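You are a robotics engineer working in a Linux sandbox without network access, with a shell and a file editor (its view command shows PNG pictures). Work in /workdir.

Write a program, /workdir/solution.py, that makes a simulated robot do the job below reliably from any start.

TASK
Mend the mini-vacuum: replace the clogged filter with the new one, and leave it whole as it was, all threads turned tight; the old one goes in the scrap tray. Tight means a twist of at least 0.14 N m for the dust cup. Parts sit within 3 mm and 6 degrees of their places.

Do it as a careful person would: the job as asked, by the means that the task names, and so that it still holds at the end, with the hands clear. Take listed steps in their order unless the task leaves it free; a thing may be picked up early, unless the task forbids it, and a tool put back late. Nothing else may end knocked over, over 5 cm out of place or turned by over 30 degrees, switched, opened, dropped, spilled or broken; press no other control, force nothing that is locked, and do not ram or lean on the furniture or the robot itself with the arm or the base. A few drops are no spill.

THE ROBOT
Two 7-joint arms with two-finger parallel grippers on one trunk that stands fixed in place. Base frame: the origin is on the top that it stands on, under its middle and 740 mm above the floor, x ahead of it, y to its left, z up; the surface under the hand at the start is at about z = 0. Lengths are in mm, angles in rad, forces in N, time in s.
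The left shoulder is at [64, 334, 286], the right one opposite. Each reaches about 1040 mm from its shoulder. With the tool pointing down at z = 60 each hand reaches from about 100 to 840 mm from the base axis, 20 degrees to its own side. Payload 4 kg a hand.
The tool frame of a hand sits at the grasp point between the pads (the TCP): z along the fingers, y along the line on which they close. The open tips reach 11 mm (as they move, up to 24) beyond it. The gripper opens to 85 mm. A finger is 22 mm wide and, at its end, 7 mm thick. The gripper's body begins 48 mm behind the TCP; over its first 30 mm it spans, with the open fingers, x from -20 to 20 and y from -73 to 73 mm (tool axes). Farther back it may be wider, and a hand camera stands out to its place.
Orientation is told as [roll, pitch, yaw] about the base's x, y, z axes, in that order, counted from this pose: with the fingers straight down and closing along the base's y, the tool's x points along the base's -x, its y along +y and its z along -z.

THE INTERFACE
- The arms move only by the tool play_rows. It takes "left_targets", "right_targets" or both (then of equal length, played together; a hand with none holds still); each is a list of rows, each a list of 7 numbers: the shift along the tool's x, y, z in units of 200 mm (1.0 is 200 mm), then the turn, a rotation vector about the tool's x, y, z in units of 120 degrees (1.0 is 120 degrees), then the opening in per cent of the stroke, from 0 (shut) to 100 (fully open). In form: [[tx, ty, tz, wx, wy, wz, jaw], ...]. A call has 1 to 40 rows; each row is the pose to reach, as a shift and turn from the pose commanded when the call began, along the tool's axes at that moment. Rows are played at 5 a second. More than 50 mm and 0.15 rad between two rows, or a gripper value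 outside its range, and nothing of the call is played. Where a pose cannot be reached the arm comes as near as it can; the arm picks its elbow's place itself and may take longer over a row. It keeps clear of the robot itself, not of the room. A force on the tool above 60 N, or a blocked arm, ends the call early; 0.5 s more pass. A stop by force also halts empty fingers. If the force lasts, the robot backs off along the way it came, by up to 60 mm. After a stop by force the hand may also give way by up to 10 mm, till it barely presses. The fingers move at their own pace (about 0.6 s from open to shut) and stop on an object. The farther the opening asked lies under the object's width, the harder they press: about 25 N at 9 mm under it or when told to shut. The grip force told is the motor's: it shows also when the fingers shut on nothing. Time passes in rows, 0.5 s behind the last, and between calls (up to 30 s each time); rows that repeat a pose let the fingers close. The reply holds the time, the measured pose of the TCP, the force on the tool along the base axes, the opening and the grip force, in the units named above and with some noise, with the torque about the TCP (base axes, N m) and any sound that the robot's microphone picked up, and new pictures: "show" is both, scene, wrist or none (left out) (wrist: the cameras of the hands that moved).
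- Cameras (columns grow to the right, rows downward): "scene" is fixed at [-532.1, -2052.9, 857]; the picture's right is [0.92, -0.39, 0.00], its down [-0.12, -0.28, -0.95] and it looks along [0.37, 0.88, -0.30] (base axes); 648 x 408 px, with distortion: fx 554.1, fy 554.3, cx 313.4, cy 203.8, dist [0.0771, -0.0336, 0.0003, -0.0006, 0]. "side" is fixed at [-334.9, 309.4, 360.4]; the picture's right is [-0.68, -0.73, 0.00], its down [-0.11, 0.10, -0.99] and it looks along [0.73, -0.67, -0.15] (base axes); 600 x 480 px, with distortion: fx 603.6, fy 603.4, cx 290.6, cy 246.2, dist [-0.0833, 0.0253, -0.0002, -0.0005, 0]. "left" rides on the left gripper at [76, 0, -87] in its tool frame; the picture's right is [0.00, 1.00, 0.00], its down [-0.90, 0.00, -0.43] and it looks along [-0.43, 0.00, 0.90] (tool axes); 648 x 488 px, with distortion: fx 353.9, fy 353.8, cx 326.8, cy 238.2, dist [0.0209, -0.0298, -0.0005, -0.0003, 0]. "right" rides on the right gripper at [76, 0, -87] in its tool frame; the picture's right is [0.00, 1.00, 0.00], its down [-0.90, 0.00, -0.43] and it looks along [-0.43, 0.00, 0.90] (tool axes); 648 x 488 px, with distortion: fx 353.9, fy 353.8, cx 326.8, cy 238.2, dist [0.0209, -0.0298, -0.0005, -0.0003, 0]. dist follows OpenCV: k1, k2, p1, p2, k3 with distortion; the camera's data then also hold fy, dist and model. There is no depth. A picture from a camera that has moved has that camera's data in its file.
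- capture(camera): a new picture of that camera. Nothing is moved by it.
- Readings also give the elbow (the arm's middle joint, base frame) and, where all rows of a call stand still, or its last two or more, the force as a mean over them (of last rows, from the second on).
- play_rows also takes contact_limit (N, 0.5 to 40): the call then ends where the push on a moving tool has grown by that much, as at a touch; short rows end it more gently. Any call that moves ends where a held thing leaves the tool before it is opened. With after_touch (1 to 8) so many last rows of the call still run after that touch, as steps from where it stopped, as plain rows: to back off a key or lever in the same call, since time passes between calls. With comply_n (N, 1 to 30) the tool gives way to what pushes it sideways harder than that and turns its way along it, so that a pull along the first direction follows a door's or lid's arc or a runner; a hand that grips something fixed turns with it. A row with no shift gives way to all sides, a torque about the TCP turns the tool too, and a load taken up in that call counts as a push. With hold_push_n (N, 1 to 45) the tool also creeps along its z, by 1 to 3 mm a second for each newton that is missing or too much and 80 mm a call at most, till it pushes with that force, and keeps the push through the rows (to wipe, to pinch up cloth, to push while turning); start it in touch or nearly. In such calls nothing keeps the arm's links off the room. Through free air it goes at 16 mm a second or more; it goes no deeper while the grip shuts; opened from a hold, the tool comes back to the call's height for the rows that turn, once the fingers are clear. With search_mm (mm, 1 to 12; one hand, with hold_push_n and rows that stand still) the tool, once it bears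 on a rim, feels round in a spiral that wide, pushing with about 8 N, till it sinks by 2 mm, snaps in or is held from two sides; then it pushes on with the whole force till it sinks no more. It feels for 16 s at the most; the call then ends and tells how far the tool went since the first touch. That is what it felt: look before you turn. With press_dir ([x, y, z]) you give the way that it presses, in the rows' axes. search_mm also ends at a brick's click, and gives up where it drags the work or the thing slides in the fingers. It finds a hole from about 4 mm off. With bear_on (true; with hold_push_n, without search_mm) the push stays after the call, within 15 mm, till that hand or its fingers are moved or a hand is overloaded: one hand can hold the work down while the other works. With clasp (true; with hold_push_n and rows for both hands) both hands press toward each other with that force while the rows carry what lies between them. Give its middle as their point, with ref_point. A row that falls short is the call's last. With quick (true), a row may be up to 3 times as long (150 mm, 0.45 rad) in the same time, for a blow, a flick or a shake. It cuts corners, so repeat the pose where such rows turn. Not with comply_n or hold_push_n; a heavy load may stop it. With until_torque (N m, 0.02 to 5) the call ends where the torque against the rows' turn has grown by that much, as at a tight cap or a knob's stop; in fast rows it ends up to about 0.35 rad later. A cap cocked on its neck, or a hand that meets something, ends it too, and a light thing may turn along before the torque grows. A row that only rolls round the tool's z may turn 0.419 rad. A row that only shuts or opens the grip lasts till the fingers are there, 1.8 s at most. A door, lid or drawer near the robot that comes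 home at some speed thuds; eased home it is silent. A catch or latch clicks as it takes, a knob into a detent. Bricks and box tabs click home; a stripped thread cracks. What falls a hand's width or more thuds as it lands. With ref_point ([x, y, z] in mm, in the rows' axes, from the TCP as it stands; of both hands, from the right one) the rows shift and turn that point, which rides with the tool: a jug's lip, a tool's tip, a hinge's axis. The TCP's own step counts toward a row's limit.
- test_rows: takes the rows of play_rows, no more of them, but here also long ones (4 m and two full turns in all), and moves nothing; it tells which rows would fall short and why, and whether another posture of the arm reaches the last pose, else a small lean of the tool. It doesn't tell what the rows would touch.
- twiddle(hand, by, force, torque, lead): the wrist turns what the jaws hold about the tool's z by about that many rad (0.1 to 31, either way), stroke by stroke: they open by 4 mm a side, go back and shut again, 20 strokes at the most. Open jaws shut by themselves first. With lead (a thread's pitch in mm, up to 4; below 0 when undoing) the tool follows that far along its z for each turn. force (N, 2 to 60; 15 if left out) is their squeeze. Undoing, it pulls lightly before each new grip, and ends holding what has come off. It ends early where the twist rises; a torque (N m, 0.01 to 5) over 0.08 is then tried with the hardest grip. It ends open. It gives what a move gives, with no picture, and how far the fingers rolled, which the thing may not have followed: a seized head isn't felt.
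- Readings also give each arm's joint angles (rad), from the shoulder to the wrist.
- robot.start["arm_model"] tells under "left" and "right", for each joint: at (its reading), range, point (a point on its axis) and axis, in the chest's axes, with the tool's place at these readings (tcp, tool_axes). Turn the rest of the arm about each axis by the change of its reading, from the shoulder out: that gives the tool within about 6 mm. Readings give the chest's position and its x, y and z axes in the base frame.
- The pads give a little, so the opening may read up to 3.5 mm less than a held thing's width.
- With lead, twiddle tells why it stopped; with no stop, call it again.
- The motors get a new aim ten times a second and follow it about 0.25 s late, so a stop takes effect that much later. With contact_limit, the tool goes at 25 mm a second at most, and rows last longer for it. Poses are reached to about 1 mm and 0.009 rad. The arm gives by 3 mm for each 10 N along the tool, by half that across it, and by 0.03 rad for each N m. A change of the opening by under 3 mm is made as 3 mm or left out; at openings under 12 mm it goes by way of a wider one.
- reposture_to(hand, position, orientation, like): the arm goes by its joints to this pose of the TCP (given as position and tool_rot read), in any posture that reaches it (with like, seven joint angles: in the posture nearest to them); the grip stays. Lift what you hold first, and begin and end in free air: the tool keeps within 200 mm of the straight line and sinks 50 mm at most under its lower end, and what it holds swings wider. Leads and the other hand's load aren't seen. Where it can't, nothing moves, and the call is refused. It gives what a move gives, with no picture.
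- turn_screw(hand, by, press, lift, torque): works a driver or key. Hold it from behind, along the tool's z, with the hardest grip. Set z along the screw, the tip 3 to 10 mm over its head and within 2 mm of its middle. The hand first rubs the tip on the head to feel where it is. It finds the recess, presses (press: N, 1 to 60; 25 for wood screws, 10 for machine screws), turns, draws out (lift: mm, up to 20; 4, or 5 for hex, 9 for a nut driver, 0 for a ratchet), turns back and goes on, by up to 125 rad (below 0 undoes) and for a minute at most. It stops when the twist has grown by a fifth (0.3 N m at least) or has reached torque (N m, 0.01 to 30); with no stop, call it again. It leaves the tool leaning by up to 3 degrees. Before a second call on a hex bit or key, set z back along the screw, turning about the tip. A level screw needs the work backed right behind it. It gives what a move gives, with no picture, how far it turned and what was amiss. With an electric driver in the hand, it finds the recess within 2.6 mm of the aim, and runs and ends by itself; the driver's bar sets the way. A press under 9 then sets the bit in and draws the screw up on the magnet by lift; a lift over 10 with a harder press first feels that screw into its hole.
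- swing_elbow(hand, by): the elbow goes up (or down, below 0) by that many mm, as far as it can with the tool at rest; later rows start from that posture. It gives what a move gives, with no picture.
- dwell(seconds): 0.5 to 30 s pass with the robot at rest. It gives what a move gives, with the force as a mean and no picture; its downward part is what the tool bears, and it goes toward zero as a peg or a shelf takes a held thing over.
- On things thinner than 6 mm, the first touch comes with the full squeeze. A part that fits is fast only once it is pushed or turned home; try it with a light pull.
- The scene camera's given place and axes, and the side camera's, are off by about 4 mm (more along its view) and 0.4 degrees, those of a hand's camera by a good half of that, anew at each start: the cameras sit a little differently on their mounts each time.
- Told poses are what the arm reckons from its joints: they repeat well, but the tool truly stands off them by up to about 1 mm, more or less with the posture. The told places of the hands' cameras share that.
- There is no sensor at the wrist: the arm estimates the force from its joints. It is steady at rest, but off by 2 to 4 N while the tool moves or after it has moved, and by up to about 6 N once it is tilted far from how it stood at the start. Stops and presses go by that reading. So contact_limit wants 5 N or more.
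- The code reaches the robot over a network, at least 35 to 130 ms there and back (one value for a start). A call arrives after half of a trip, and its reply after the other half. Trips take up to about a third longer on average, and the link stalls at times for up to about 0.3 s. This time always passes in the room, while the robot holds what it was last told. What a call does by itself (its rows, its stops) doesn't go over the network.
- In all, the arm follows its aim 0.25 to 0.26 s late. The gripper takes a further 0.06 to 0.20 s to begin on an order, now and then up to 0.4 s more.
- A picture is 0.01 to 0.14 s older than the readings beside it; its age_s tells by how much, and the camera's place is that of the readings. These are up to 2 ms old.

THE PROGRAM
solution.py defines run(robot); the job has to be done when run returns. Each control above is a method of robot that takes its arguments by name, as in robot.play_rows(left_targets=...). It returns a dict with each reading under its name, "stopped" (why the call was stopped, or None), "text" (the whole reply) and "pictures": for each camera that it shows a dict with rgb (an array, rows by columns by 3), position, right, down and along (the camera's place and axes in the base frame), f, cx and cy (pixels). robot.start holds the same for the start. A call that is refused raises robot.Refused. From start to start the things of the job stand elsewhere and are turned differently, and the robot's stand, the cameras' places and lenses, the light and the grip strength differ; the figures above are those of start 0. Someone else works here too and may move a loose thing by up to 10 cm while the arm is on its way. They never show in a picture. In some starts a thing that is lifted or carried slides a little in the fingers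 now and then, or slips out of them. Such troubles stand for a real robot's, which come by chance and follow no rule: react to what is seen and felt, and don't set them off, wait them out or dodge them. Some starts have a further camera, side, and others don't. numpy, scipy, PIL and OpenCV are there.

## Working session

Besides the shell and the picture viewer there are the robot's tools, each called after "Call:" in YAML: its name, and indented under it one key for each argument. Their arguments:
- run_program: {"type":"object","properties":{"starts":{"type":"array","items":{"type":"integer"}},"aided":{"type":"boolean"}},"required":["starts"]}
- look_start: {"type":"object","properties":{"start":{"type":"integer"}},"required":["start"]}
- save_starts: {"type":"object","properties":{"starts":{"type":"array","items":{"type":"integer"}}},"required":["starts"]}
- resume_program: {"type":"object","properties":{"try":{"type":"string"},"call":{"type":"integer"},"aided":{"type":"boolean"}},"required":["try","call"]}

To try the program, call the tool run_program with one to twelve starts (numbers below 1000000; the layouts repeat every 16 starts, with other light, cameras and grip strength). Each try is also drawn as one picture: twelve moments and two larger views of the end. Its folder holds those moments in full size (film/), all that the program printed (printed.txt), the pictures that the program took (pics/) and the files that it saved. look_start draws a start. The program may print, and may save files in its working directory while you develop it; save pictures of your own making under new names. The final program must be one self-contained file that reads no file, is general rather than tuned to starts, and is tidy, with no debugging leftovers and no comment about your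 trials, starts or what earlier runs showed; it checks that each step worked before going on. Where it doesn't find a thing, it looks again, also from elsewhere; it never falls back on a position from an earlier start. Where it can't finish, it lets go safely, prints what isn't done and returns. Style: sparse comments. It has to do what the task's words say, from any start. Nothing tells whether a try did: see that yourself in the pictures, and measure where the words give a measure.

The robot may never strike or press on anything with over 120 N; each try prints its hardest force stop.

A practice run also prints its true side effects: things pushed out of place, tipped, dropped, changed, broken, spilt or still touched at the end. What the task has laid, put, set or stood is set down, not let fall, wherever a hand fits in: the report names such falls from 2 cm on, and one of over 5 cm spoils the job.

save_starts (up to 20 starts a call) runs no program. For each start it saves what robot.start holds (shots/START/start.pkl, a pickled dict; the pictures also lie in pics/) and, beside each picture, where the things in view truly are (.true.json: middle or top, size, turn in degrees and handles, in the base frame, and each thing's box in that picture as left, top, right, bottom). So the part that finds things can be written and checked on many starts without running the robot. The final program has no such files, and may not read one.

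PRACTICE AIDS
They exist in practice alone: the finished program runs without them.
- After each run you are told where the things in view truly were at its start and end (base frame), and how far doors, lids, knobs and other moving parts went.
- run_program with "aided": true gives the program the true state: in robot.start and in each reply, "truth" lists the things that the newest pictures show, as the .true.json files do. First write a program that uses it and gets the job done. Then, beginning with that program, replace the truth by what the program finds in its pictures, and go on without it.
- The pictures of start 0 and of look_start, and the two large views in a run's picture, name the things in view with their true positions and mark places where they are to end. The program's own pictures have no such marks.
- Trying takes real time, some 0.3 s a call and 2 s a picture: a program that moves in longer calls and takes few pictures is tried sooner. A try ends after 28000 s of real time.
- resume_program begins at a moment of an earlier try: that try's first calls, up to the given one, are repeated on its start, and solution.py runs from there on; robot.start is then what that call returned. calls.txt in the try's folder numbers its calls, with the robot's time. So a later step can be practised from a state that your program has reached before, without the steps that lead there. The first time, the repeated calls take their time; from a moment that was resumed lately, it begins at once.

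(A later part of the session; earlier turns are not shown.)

Call:
run_program:
  starts: [245,252,253,254,255,256,257,258,259,260,261,262]
  aided: true

```text
start 245: the program ran to its end; ended at 428 s after 230 calls; force stops 0; side effects: none; picture: runs/043_start245/film.png
truly, at the start (base frame, mm): vacuum motor unit middle [280.0, -200.0, 69.0], turned -90.0 degrees; new filter middle [165.0, -236.0, 30.0], turned -57.0 degrees; dust cup middle [280.0, -200.0, 168.0], turned -90.0 degrees; crevice nozzle middle [280.0, -200.0, 227.0], turned -90.0 degrees; scrap top [377.0, -364.0, 4.0], turned -87.0 degrees; green spray head middle [435.0, 9.0, 56.0], turned -90.0 degrees; blue spray head middle [360.0, 9.0, 56.0], turned -90.0 degrees; yellow spray head middle [285.0, 9.0, 56.0], turned -90.0 degrees; mophead leaflet middle [389.0, -660.0, 133.0], turned -90.0 degrees; light switch rocker middle [735.0, -650.0, 453.0], turned to 7.0 degrees (shut -7.0, open 7.0); peg board middle [360.0, 5.0, 26.0], turned -90.0 degrees; vacuum leaflet middle [599.0, -290.0, 133.0], turned -90.0 degrees; scrap tray middle [377.0, -364.0, 15.0], turned -87.0 degrees; dosing cup middle [205.0, -5.0, 28.0], turned -90.0 degrees; sprayer leaflet middle [619.0, 250.0, 133.0], turned -90.0 degrees; swivel post middle [170.0, -450.0, 28.0], turned 0.0 degrees
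truly, at the end (base frame, mm): vacuum motor unit middle [280.0, -199.0, 69.0], turned -90.0 degrees; new filter middle [279.0, -199.0, 140.0], turned -121.0 degrees; dust cup middle [280.0, -199.0, 168.0], turned -88.0 degrees; crevice nozzle middle [280.0, -199.0, 227.0], turned -88.0 degrees; clogged filter middle [376.0, -362.0, 34.0], turned -91.0 degrees; scrap top [377.0, -364.0, 4.0], turned -87.0 degrees; sprayer leaflet middle [619.0, 250.0, 133.0], turned -90.0 degrees; yellow spray head middle [285.0, 9.0, 56.0], turned -90.0 degrees; dosing cup middle [205.0, -5.0, 28.0], turned -90.0 degrees; blue spray head middle [360.0, 9.0, 56.0], turned -90.0 degrees; green spray head middle [435.0, 9.0, 56.0], turned -90.0 degrees; green screw collar middle [205.0, 70.0, 18.0], turned -90.0 degrees; peg board middle [360.0, 5.0, 26.0], turned -90.0 degrees
truly, parts that move: light switch rocker turns from -7 (shut) to 7 (open) degrees: 7 at the start, 7 to 7 on the way, 7 at the end
calls 230 sim 427 real 704 cpu 31  Done:

start 252: the program ran to its end; ended at 467 s after 259 calls; force stops 0; side effects: none; picture: runs/043_start252/film.png
truly, at the start (base frame, mm): vacuum motor unit middle [330.0, -200.0, 69.0], turned -90.0 degrees; new filter middle [189.0, -360.0, 30.0], turned -156.0 degrees; dust cup middle [330.0, -200.0, 168.0], turned -90.0 degrees; crevice nozzle middle [330.0, -200.0, 227.0], turned -90.0 degrees; scrap top [299.0, -335.0, 4.0], turned -98.0 degrees; mophead leaflet middle [439.0, -660.0, 133.0], turned -90.0 degrees; swivel post middle [220.0, -450.0, 28.0], turned 0.0 degrees; scrap tray middle [299.0, -335.0, 15.0], turned -98.0 degrees; yellow spray head middle [335.0, 9.0, 56.0], turned -90.0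 degrees; blue spray head middle [410.0, 9.0, 56.0], turned -90.0 degrees; green spray head middle [485.0, 9.0, 56.0], turned -90.0 degrees; cloth gripper middle [140.0, -450.0, 8.0], turned -90.0 degrees; mop frame middle [190.0, -645.0, 24.0], turned -90.0 degrees; dosing cup middle [255.0, -5.0, 28.0], turned -90.0 degrees; vacuum leaflet middle [654.0, -199.0, 133.0], turned -87.0 degrees; peg board middle [410.0, 5.0, 26.0], turned -90.0 degrees
truly, at the end (base frame, mm): vacuum motor unit middle [330.0, -200.0, 69.0], turned -91.0 degrees; new filter middle [330.0, -200.0, 140.0], turned -121.0 degrees; dust cup middle [330.0, -200.0, 168.0], turned -91.0 degrees; crevice nozzle middle [330.0, -200.0, 227.0], turned -91.0 degrees; clogged filter middle [316.0, -338.0, 34.0], turned -126.0 degrees; scrap top [299.0, -335.0, 4.0], turned -98.0 degrees; yellow spray head middle [335.0, 9.0, 56.0], turned -90.0 degrees; sprayer leaflet middle [669.0, 250.0, 133.0], turned -90.0 degrees; blue spray head middle [410.0, 9.0, 56.0], turned -90.0 degrees; dosing cup middle [255.0, -5.0, 28.0], turned -90.0 degrees; scrap tray middle [299.0, -335.0, 15.0], turned -98.0 degrees; green spray head middle [485.0, 9.0, 56.0], turned -90.0 degrees; green screw collar middle [255.0, 70.0, 18.0], turned -90.0 degrees; peg board middle [410.0, 5.0, 26.0], turned -90.0 degrees
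calls 259 sim 467 real 771 cpu 37  there is no clear way for the right hand. | Done:

start 253: the program ran to its end; ended at 439 s after 235 calls; force stops 0; side effects: none; picture: runs/043_start253/film.png
truly, at the start (base frame, mm): vacuum motor unit middle [280.0, -250.0, 69.0], turned -90.0 degrees; new filter middle [340.0, -195.0, 30.0], turned -22.0 degrees; dust cup middle [280.0, -250.0, 168.0], turned -90.0 degrees; crevice nozzle middle [280.0, -250.0, 227.0], turned -90.0 degrees; scrap top [411.0, -343.0, 4.0], turned -88.0 degrees; green spray head middle [435.0, -41.0, 56.0], turned -90.0 degrees; blue spray head middle [360.0, -41.0, 56.0], turned -90.0 degrees; mophead leaflet middle [389.0, -710.0, 133.0], turned -90.0 degrees; yellow spray head middle [285.0, -41.0, 56.0], turned -90.0 degrees; vacuum leaflet middle [597.0, -267.0, 133.0], turned -89.0 degrees; peg board middle [360.0, -45.0, 26.0], turned -90.0 degrees; scrap tray middle [411.0, -343.0, 15.0], turned -88.0 degrees; swivel post middle [170.0, -500.0, 28.0], turned 0.0 degrees; sprayer leaflet middle [619.0, 200.0, 133.0], turned -90.0 degrees; dosing cup middle [205.0, -55.0, 28.0], turned -90.0 degrees
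truly, at the end (base frame, mm): vacuum motor unit middle [281.0, -250.0, 69.0], turned -95.0 degrees; new filter middle [280.0, -250.0, 140.0], turned -16.0 degrees; dust cup middle [281.0, -250.0, 168.0], turned -95.0 degrees; crevice nozzle middle [281.0, -250.0, 227.0], turned -95.0 degrees; clogged filter middle [412.0, -342.0, 34.0], turned -131.0 degrees; scrap top [411.0, -343.0, 4.0], turned -88.0 degrees; yellow spray head middle [285.0, -41.0, 56.0], turned -90.0 degrees; sprayer leaflet middle [619.0, 200.0, 133.0], turned -90.0 degrees; blue spray head middle [360.0, -41.0, 56.0], turned -90.0 degrees; dosing cup middle [205.0, -55.0, 28.0], turned -90.0 degrees; green spray head middle [435.0, -41.0, 56.0], turned -90.0 degrees; green screw collar middle [205.0, 20.0, 18.0], turned -90.0 degrees; peg board middle [360.0, -45.0, 26.0], turned -90.0 degrees; scrap tray middle [411.0, -343.0, 15.0], turned -88.0 degrees
calls 235 sim 439 real 736 cpu 34  Done:

start 254: the program ran to its end; ended at 466 s after 249 calls; force stops 0; side effects: none; picture: runs/043_start254/film.png
truly, at the start (base frame, mm): vacuum motor unit middle [230.0, -200.0, 69.0], turned -90.0 degrees; new filter middle [102.0, -176.0, 30.0], turned -139.0 degrees; dust cup middle [230.0, -200.0, 168.0], turned -90.0 degrees; crevice nozzle middle [230.0, -200.0, 227.0], turned -90.0 degrees; scrap top [254.0, -326.0, 4.0], turned 166.0 degrees; green spray head middle [385.0, 9.0, 56.0], turned -90.0 degrees; blue spray head middle [310.0, 9.0, 56.0], turned -90.0 degrees; yellow spray head middle [235.0, 9.0, 56.0], turned -90.0 degrees; light switch rocker middle [685.0, -650.0, 453.0], turned to 7.0 degrees (shut -7.0, open 7.0); peg board middle [310.0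, 5.0, 26.0], turned -90.0 degrees; vacuum leaflet middle [558.0, -307.0, 133.0], turned -93.0 degrees; mophead leaflet middle [339.0, -660.0, 133.0], turned -90.0 degrees; sprayer leaflet middle [569.0, 250.0, 133.0], turned -90.0 degrees
truly, at the end (base frame, mm): vacuum motor unit middle [229.0, -200.0, 69.0], turned -90.0 degrees; new filter middle [229.0, -200.0, 140.0], turned -179.0 degrees; dust cup middle [229.0, -200.0, 168.0], turned -89.0 degrees; crevice nozzle middle [229.0, -200.0, 227.0], turned -89.0 degrees; clogged filter middle [255.0, -323.0, 34.0], turned -78.0 degrees; scrap top [254.0, -326.0, 4.0], turned 166.0 degrees; sprayer leaflet middle [569.0, 250.0, 133.0], turned -90.0 degrees; yellow spray head middle [235.0, 9.0, 56.0], turned -90.0 degrees; dosing cup middle [155.0, -5.0, 28.0], turned -90.0 degrees; blue spray head middle [310.0, 9.0, 56.0], turned -90.0 degrees; scrap tray middle [254.0, -326.0, 15.0], turned 166.0 degrees; green spray head middle [385.0, 9.0, 56.0], turned -90.0 degrees; green screw collar middle [155.0, 70.0, 18.0], turned -90.0 degrees; peg board middle [310.0, 5.0, 26.0], turned -90.0 degrees
truly, parts that move: light switch rocker turns from -7 (shut) to 7 (open) degrees: 7 at the start, 7 to 7 on the way, 7 at the end
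calls 249 sim 466 real 802 cpu 36  the foam sleeve is not where it was. | Done:

start 255: the program ran to its end; ended at 393 s after 226 calls; force stops 0; side effects: none; picture: runs/043_start255/film.png
truly, at the start (base frame, mm): vacuum motor unit middle [280.0, -200.0, 69.0], turned -90.0 degrees; new filter middle [159.0, -286.0, 30.0], turned 150.0 degrees; dust cup middle [280.0, -200.0, 168.0], turned -90.0 degrees; crevice nozzle middle [280.0, -200.0, 227.0], turned -90.0 degrees; scrap top [376.0, -353.0, 4.0], turned -67.0 degrees; mophead leaflet middle [389.0, -660.0, 133.0], turned -90.0 degrees; green spray head middle [435.0, 9.0, 56.0], turned -90.0 degrees; blue spray head middle [360.0, 9.0, 56.0], turned -90.0 degrees; scrap tray middle [376.0, -353.0, 15.0], turned -67.0 degrees; yellow spray head middle [285.0, 9.0, 56.0], turned -90.0 degrees; swivel post middle [170.0, -450.0, 28.0], turned 0.0 degrees; vacuum leaflet middle [608.0, -228.0, 133.0], turned -90.0 degrees; peg board middle [360.0, 5.0, 26.0], turned -90.0 degrees; mop frame middle [140.0, -645.0, 24.0], turned -90.0 degrees
truly, at the end (base frame, mm): vacuum motor unit middle [280.0, -201.0, 69.0], turned -89.0 degrees; new filter middle [280.0, -202.0, 140.0], turned -175.0 degrees; dust cup middle [280.0, -201.0, 168.0], turned -89.0 degrees; crevice nozzle middle [280.0, -201.0, 227.0], turned -89.0 degrees; clogged filter middle [376.0, -354.0, 34.0], turned -127.0 degrees; scrap top [376.0, -353.0, 4.0], turned -67.0 degrees; yellow spray head middle [285.0, 9.0, 56.0], turned -90.0 degrees; sprayer leaflet middle [619.0, 250.0, 133.0], turned -90.0 degrees; dosing cup middle [205.0, -5.0, 28.0], turned -90.0 degrees; blue spray head middle [360.0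, 9.0, 56.0], turned -90.0 degrees; green spray head middle [435.0, 9.0, 56.0], turned -90.0 degrees; green screw collar middle [205.0, 70.0, 18.0], turned -90.0 degrees; peg board middle [360.0, 5.0, 26.0], turned -90.0 degrees; scrap tray middle [376.0, -353.0, 15.0], turned -67.0 degrees
calls 226 sim 393 real 706 cpu 28  Done:

start 256: the program ran to its end; ended at 424 s after 231 calls; force stops 0; side effects: none; picture: runs/043_start256/film.png
truly, at the start (base frame, mm): vacuum motor unit middle [230.0, -200.0, 69.0], turned -90.0 degrees; new filter middle [144.0, -363.0, 30.0], turned -21.0 degrees; dust cup middle [230.0, -200.0, 168.0], turned -90.0 degrees; crevice nozzle middle [230.0, -200.0, 227.0], turned -90.0 degrees; scrap top [274.0, -344.0, 4.0], turned -104.0 degrees; green spray head middle [385.0, 9.0, 56.0], turned -90.0 degrees; blue spray head middle [310.0, 9.0, 56.0], turned -90.0 degrees; vacuum leaflet middle [564.0, -239.0, 133.0], turned -90.0 degrees; yellow spray head middle [235.0, 9.0, 56.0], turned -90.0 degrees; peg board middle [310.0, 5.0, 26.0], turned -90.0 degrees; mophead leaflet middle [339.0, -660.0, 133.0], turned -90.0 degrees; scrap tray middle [274.0, -344.0, 15.0], turned -104.0 degrees; sprayer leaflet middle [569.0, 250.0, 133.0], turned -90.0 degrees; dosing cup middle [155.0, -5.0, 28.0], turned -90.0 degrees
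truly, at the end (base frame, mm): vacuum motor unit middle [229.0, -199.0, 69.0], turned -91.0 degrees; new filter middle [229.0, -199.0, 140.0], turned 26.0 degrees; dust cup middle [229.0, -199.0, 168.0], turned -92.0 degrees; crevice nozzle middle [229.0, -200.0, 227.0], turned -92.0 degrees; clogged filter middle [276.0, -341.0, 34.0], turned -132.0 degrees; scrap top [274.0, -344.0, 4.0], turned -104.0 degrees; sprayer leaflet middle [569.0, 250.0, 133.0], turned -90.0 degrees; yellow spray head middle [235.0, 9.0, 56.0], turned -90.0 degrees; dosing cup middle [155.0, -5.0, 28.0], turned -90.0 degrees; blue spray head middle [310.0, 9.0, 56.0], turned -90.0 degrees; scrap tray middle [274.0, -344.0, 15.0], turned -104.0 degrees; green spray head middle [385.0, 9.0, 56.0], turned -90.0 degrees; green screw collar middle [155.0, 70.0, 18.0], turned -90.0 degrees; peg board middle [310.0, 5.0, 26.0], turned -90.0 degrees; swivel post middle [120.0, -450.0, 28.0], turned 0.0 degrees
calls 231 sim 423 real 698 cpu 30  Done:

start 257: the program ran to its end; ended at 435 s after 238 calls; force stops 0; side effects: none; picture: runs/043_start257/film.png
truly, at the start (base frame, mm): vacuum motor unit middle [280.0, -200.0, 69.0], turned -90.0 degrees; new filter middle [310.0, -80.0, 30.0], turned -118.0 degrees; dust cup middle [280.0, -200.0, 168.0], turned -90.0 degrees; crevice nozzle middle [280.0, -200.0, 227.0], turned -90.0 degrees; scrap top [249.0, -328.0, 4.0], turned -89.0 degrees; blue spray head middle [360.0, 9.0, 56.0], turned -90.0 degrees; green spray head middle [435.0, 9.0, 56.0], turned -90.0 degrees; yellow spray head middle [285.0, 9.0, 56.0], turned -90.0 degrees; mophead leaflet middle [389.0, -660.0, 133.0], turned -90.0 degrees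; swivel post middle [170.0, -450.0, 28.0], turned 0.0 degrees; peg board middle [360.0, 5.0, 26.0], turned -90.0 degrees; scrap tray middle [249.0, -328.0, 15.0], turned -89.0 degrees; vacuum leaflet middle [605.0, -192.0, 133.0], turned -90.0 degrees
truly, at the end (base frame, mm): vacuum motor unit middle [280.0, -201.0, 69.0], turned -90.0 degrees; new filter middle [280.0, -201.0, 140.0], turned -179.0 degrees; dust cup middle [280.0, -201.0, 168.0], turned -88.0 degrees; crevice nozzle middle [280.0, -201.0, 227.0], turned -88.0 degrees; clogged filter middle [251.0, -328.0, 34.0], turned -102.0 degrees; scrap top [249.0, -328.0, 4.0], turned -89.0 degrees; yellow spray head middle [285.0, 9.0, 56.0], turned -90.0 degrees; sprayer leaflet middle [619.0, 250.0, 133.0], turned -90.0 degrees; dosing cup middle [205.0, -5.0, 28.0], turned -90.0 degrees; blue spray head middle [360.0, 9.0, 56.0], turned -90.0 degrees; scrap tray middle [249.0, -328.0, 15.0], turned -89.0 degrees; green spray head middle [435.0, 9.0, 56.0], turned -90.0 degrees; green screw collar middle [205.0, 70.0, 18.0], turned -90.0 degrees; peg board middle [360.0, 5.0, 26.0], turned -90.0 degrees
calls 238 sim 435 real 744 cpu 30  Done:

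start 258: the program ran to its end; ended at 403 s after 225 calls; force stops 0; side effects: none; picture: runs/043_start258/film.png
truly, at the start (base frame, mm): vacuum motor unit middle [230.0, -200.0, 69.0], turned -90.0 degrees; new filter middle [188.0, -133.0, 30.0], turned 31.0 degrees; dust cup middle [230.0, -200.0, 168.0], turned -90.0 degrees; crevice nozzle middle [230.0, -200.0, 227.0], turned -90.0 degrees; scrap top [229.0, -348.0, 4.0], turned -94.0 degrees; mophead leaflet middle [339.0, -660.0, 133.0], turned -90.0 degrees; green spray head middle [385.0, 9.0, 56.0], turned -90.0 degrees; blue spray head middle [310.0, 9.0, 56.0], turned -90.0 degrees; vacuum leaflet middle [560.0, -231.0, 133.0], turned -90.0 degrees; yellow spray head middle [235.0, 9.0, 56.0], turned -90.0 degrees; scrap tray middle [229.0, -348.0, 15.0], turned -94.0 degrees; peg board middle [310.0, 5.0, 26.0], turned -90.0 degrees
truly, at the end (base frame, mm): vacuum motor unit middle [230.0, -199.0, 69.0], turned -91.0 degrees; new filter middle [231.0, -199.0, 140.0], turned -37.0 degrees; dust cup middle [230.0, -199.0, 168.0], turned -83.0 degrees; crevice nozzle middle [230.0, -199.0, 227.0], turned -83.0 degrees; clogged filter middle [231.0, -348.0, 34.0], turned -156.0 degrees; scrap top [229.0, -348.0, 4.0], turned -94.0 degrees; sprayer leaflet middle [569.0, 250.0, 133.0], turned -90.0 degrees; yellow spray head middle [235.0, 9.0, 56.0], turned -90.0 degrees; dosing cup middle [155.0, -5.0, 28.0], turned -90.0 degrees; blue spray head middle [310.0, 9.0, 56.0], turned -90.0 degrees; scrap tray middle [229.0, -348.0, 15.0], turned -94.0 degrees; green spray head middle [385.0, 9.0, 56.0], turned -90.0 degrees; green screw collar middle [155.0, 70.0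, 18.0], turned -90.0 degrees; peg board middle [310.0, 5.0, 26.0], turned -90.0 degrees; swivel post middle [120.0, -450.0, 28.0], turned 0.0 degrees
calls 225 sim 403 real 703 cpu 29  Done:

start 259: the program ran to its end; ended at 448 s after 249 calls; force stops 0; side effects: none; picture: runs/043_start259/film.png
truly, at the start (base frame, mm): vacuum motor unit middle [230.0, -200.0, 69.0], turned -90.0 degrees; new filter middle [155.0, -143.0, 30.0], turned 159.0 degrees; dust cup middle [230.0, -200.0, 168.0], turned -90.0 degrees; crevice nozzle middle [230.0, -200.0, 227.0], turned -90.0 degrees; scrap top [279.0, -344.0, 4.0], turned -59.0 degrees; green spray head middle [385.0, 9.0, 56.0], turned -90.0 degrees; blue spray head middle [310.0, 9.0, 56.0], turned -90.0 degrees; light switch rocker middle [685.0, -650.0, 453.0], turned to 7.0 degrees (shut -7.0, open 7.0); yellow spray head middle [235.0, 9.0, 56.0], turned -90.0 degrees; vacuum leaflet middle [556.0, -226.0, 133.0], turned -92.0 degrees; peg board middle [310.0, 5.0, 26.0], turned -90.0 degrees; mophead leaflet middle [339.0, -660.0, 133.0], turned -90.0 degrees; scrap tray middle [279.0, -344.0, 15.0], turned -59.0 degrees
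truly, at the end (base frame, mm): vacuum motor unit middle [231.0, -200.0, 69.0], turned -89.0 degrees; new filter middle [231.0, -200.0, 140.0], turned 55.0 degrees; dust cup middle [231.0, -200.0, 168.0], turned -94.0 degrees; crevice nozzle middle [231.0, -200.0, 227.0], turned -94.0 degrees; clogged filter middle [280.0, -343.0, 34.0], turned -119.0 degrees; scrap top [279.0, -344.0, 4.0], turned -59.0 degrees; sprayer leaflet middle [569.0, 250.0, 133.0], turned -90.0 degrees; yellow spray head middle [235.0, 9.0, 56.0], turned -90.0 degrees; dosing cup middle [155.0, -5.0, 28.0], turned -90.0 degrees; blue spray head middle [310.0, 9.0, 56.0], turned -90.0 degrees; scrap tray middle [279.0, -344.0, 15.0], turned -59.0 degrees; green spray head middle [385.0, 9.0, 56.0], turned -90.0 degrees; green screw collar middle [155.0, 70.0, 18.0], turned -90.0 degrees; peg board middle [310.0, 5.0, 26.0], turned -90.0 degrees
truly, parts that move: light switch rocker turns from -7 (shut) to 7 (open) degrees: 7 at the start, 7 to 7 on the way, 7 at the end
calls 249 sim 448 real 775 cpu 44  the new filter slipped out of the fingers. | Done:

start 260: the program ran to its end; ended at 418 s after 228 calls; force stops 0; side effects: none; picture: runs/043_start260/film.png
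truly, at the start (base frame, mm): vacuum motor unit middle [280.0, -200.0, 69.0], turned -90.0 degrees; new filter middle [184.0, -147.0, 30.0], turned 19.0 degrees; dust cup middle [280.0, -200.0, 168.0], turned -90.0 degrees; crevice nozzle middle [280.0, -200.0, 227.0], turned -90.0 degrees; scrap top [229.0, -332.0, 4.0], turned -114.0 degrees; green spray head middle [435.0, 9.0, 56.0], turned -90.0 degrees; mophead leaflet middle [389.0, -660.0, 133.0], turned -90.0 degrees; blue spray head middle [360.0, 9.0, 56.0], turned -90.0 degrees; vacuum leaflet middle [585.0, -197.0, 133.0], turned -93.0 degrees; yellow spray head middle [285.0, 9.0, 56.0], turned -90.0 degrees; peg board middle [360.0, 5.0, 26.0], turned -90.0 degrees; light switch rocker middle [735.0, -650.0, 453.0], turned to 7.0 degrees (shut -7.0, open 7.0); swivel post middle [170.0, -450.0, 28.0], turned 0.0 degrees; scrap tray middle [229.0, -332.0, 15.0], turned -114.0 degrees; dosing cup middle [205.0, -5.0, 28.0], turned -90.0 degrees; mop frame middle [140.0, -645.0, 24.0], turned -90.0 degrees
truly, at the end (base frame, mm): vacuum motor unit middle [280.0, -201.0, 69.0], turned -85.0 degrees; dust cup middle [280.0, -201.0, 168.0], turned -82.0 degrees; crevice nozzle middle [280.0, -201.0, 227.0], turned -82.0 degrees; clogged filter middle [230.0, -331.0, 34.0], turned -138.0 degrees; scrap top [229.0, -332.0, 4.0], turned -114.0 degrees; yellow spray head middle [285.0, 9.0, 56.0], turned -90.0 degrees; sprayer leaflet middle [619.0, 250.0, 133.0], turned -90.0 degrees; dosing cup middle [205.0, -5.0, 28.0], turned -90.0 degrees; blue spray head middle [360.0, 9.0, 56.0], turned -90.0 degrees; scrap tray middle [229.0, -332.0, 15.0], turned -114.0 degrees; green spray head middle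 [435.0, 9.0, 56.0], turned -90.0 degrees; green screw collar middle [205.0, 70.0, 18.0], turned -90.0 degrees; peg board middle [360.0, 5.0, 26.0], turned -90.0 degrees
truly, parts that move: light switch rocker turns from -7 (shut) to 7 (open) degrees: 7 at the start, 7 to 7 on the way, 7 at the end
calls 228 sim 418 real 721 cpu 31  Done:

start 261: the program ran to its end; ended at 419 s after 227 calls; force stops 0; side effects: none; picture: runs/043_start261/film.png
truly, at the start (base frame, mm): vacuum motor unit middle [280.0, -200.0, 69.0], turned -90.0 degrees; new filter middle [165.0, -236.0, 30.0], turned -57.0 degrees; dust cup middle [280.0, -200.0, 168.0], turned -90.0 degrees; crevice nozzle middle [280.0, -200.0, 227.0], turned -90.0 degrees; scrap top [377.0, -364.0, 4.0], turned -87.0 degrees; green spray head middle [435.0, 9.0, 56.0], turned -90.0 degrees; blue spray head middle [360.0, 9.0, 56.0], turned -90.0 degrees; yellow spray head middle [285.0, 9.0, 56.0], turned -90.0 degrees; mophead leaflet middle [389.0, -660.0, 133.0], turned -90.0 degrees; light switch rocker middle [735.0, -650.0, 453.0], turned to 7.0 degrees (shut -7.0, open 7.0); peg board middle [360.0, 5.0, 26.0], turned -90.0 degrees; vacuum leaflet middle [599.0, -290.0, 133.0], turned -90.0 degrees; scrap tray middle [377.0, -364.0, 15.0], turned -87.0 degrees; dosing cup middle [205.0, -5.0, 28.0], turned -90.0 degrees
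truly, at the end (base frame, mm): vacuum motor unit middle [279.0, -201.0, 69.0], turned -89.0 degrees; dust cup middle [279.0, -201.0, 168.0], turned -89.0 degrees; crevice nozzle middle [279.0, -201.0, 227.0], turned -89.0 degrees; clogged filter middle [378.0, -364.0, 34.0], turned -88.0 degrees; scrap top [377.0, -364.0, 4.0], turned -87.0 degrees; yellow spray head middle [285.0, 9.0, 56.0], turned -90.0 degrees; sprayer leaflet middle [619.0, 250.0, 133.0], turned -90.0 degrees; dosing cup middle [205.0, -5.0, 28.0], turned -90.0 degrees; blue spray head middle [360.0, 9.0, 56.0], turned -90.0 degrees; green spray head middle [435.0, 9.0, 56.0], turned -90.0 degrees; green screw collar middle [205.0, 70.0, 18.0], turned -90.0 degrees; peg board middle [360.0, 5.0, 26.0], turned -90.0 degrees
truly, parts that move: light switch rocker turns from -7 (shut) to 7 (open) degrees: 7 at the start, 7 to 7 on the way, 7 at the end
calls 227 sim 419 real 741 cpu 32  Done:

start 262: the program ran to its end; ended at 400 s after 227 calls; force stops 0; side effects: none; picture: runs/043_start262/film.png
truly, at the start (base frame, mm): vacuum motor unit middle [330.0, -200.0, 69.0], turned -90.0 degrees; new filter middle [188.0, -392.0, 30.0], turned 53.0 degrees; dust cup middle [330.0, -200.0, 168.0], turned -90.0 degrees; crevice nozzle middle [330.0, -200.0, 227.0], turned -90.0 degrees; scrap top [330.0, -357.0, 4.0], turned -95.0 degrees; blue spray head middle [410.0, 9.0, 56.0], turned -90.0 degrees; yellow spray head middle [335.0, 9.0, 56.0], turned -90.0 degrees; green spray head middle [485.0, 9.0, 56.0], turned -90.0 degrees; mophead leaflet middle [439.0, -660.0, 133.0], turned -90.0 degrees; dosing cup middle [255.0, -5.0, 28.0], turned -90.0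 degrees; peg board middle [410.0, 5.0, 26.0], turned -90.0 degrees; swivel post middle [220.0, -450.0, 28.0], turned 0.0 degrees
truly, at the end (base frame, mm): vacuum motor unit middle [330.0, -199.0, 69.0], turned -92.0 degrees; new filter middle [330.0, -200.0, 140.0], turned 159.0 degrees; dust cup middle [330.0, -199.0, 168.0], turned -92.0 degrees; crevice nozzle middle [330.0, -199.0, 227.0], turned -92.0 degrees; clogged filter middle [332.0, -356.0, 34.0], turned -145.0 degrees; scrap top [330.0, -358.0, 4.0], turned -95.0 degrees; yellow spray head middle [335.0, 9.0, 56.0], turned -90.0 degrees; sprayer leaflet middle [669.0, 250.0, 133.0], turned -90.0 degrees; blue spray head middle [410.0, 9.0, 56.0], turned -90.0 degrees; dosing cup middle [255.0, -5.0, 28.0], turned -90.0 degrees; green spray head middle [485.0, 9.0, 56.0], turned -90.0 degrees; scrap tray middle [330.0, -358.0, 15.0], turned -95.0 degrees; green screw collar middle [255.0, 70.0, 18.0], turned -90.0 degrees; peg board middle [410.0, 5.0, 26.0], turned -90.0 degrees
calls 227 sim 400 real 696 cpu 31  Done:
```

```bash
cd /workdir; ls; cat build.sh; wc -l src/*.py; cat tools/ev.sh; ls -d tries/043* runs/043* 2>/dev/null | head -20
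```

```text
build.sh
ex.py
lib0.py
pics
runs
shots
solution.py
src
start0
tools
view
#!/bin/bash
# build.sh dev|final
cd /workdir/src
case $1 in
 dev) cat core.py sight.py parts.py eyes.py plan.py job.py dev.py ;;
 final) cat core.py sight.py parts.py eyes.py plan.py job.py ;;
esac > ../solution.py
python3 -c "import ast;ast.parse(open('/workdir/solution.py').read())" && wc -l ../solution.py
  291 src/core.py
   91 src/dev.py
   16 src/exp.py
   99 src/eyes.py
  598 src/job.py
   86 src/parts.py
  224 src/plan.py
  266 src/sight.py
   24 src/truth_eyes.py
 1695 total
#!/bin/bash
# ev.sh RUN FROM [COUNT]: compact log
sed -E 's/ q7 [-0-9.]+//; s/stopped in row//; s/\((right|left) hand\)//; s/ r\[[^]]*\]//; s/ ff[0-9.]+//' /workdir/runs/$1/log.txt | tail -n +$2 | head -${3:-40} | cut -c1-${4:-150}
runs/043_start245
runs/043_start252
runs/043_start253
runs/043_start254
runs/043_start255
runs/043_start256
runs/043_start257
runs/043_start258
runs/043_start259
runs/043_start260
runs/043_start261
runs/043_start262
```

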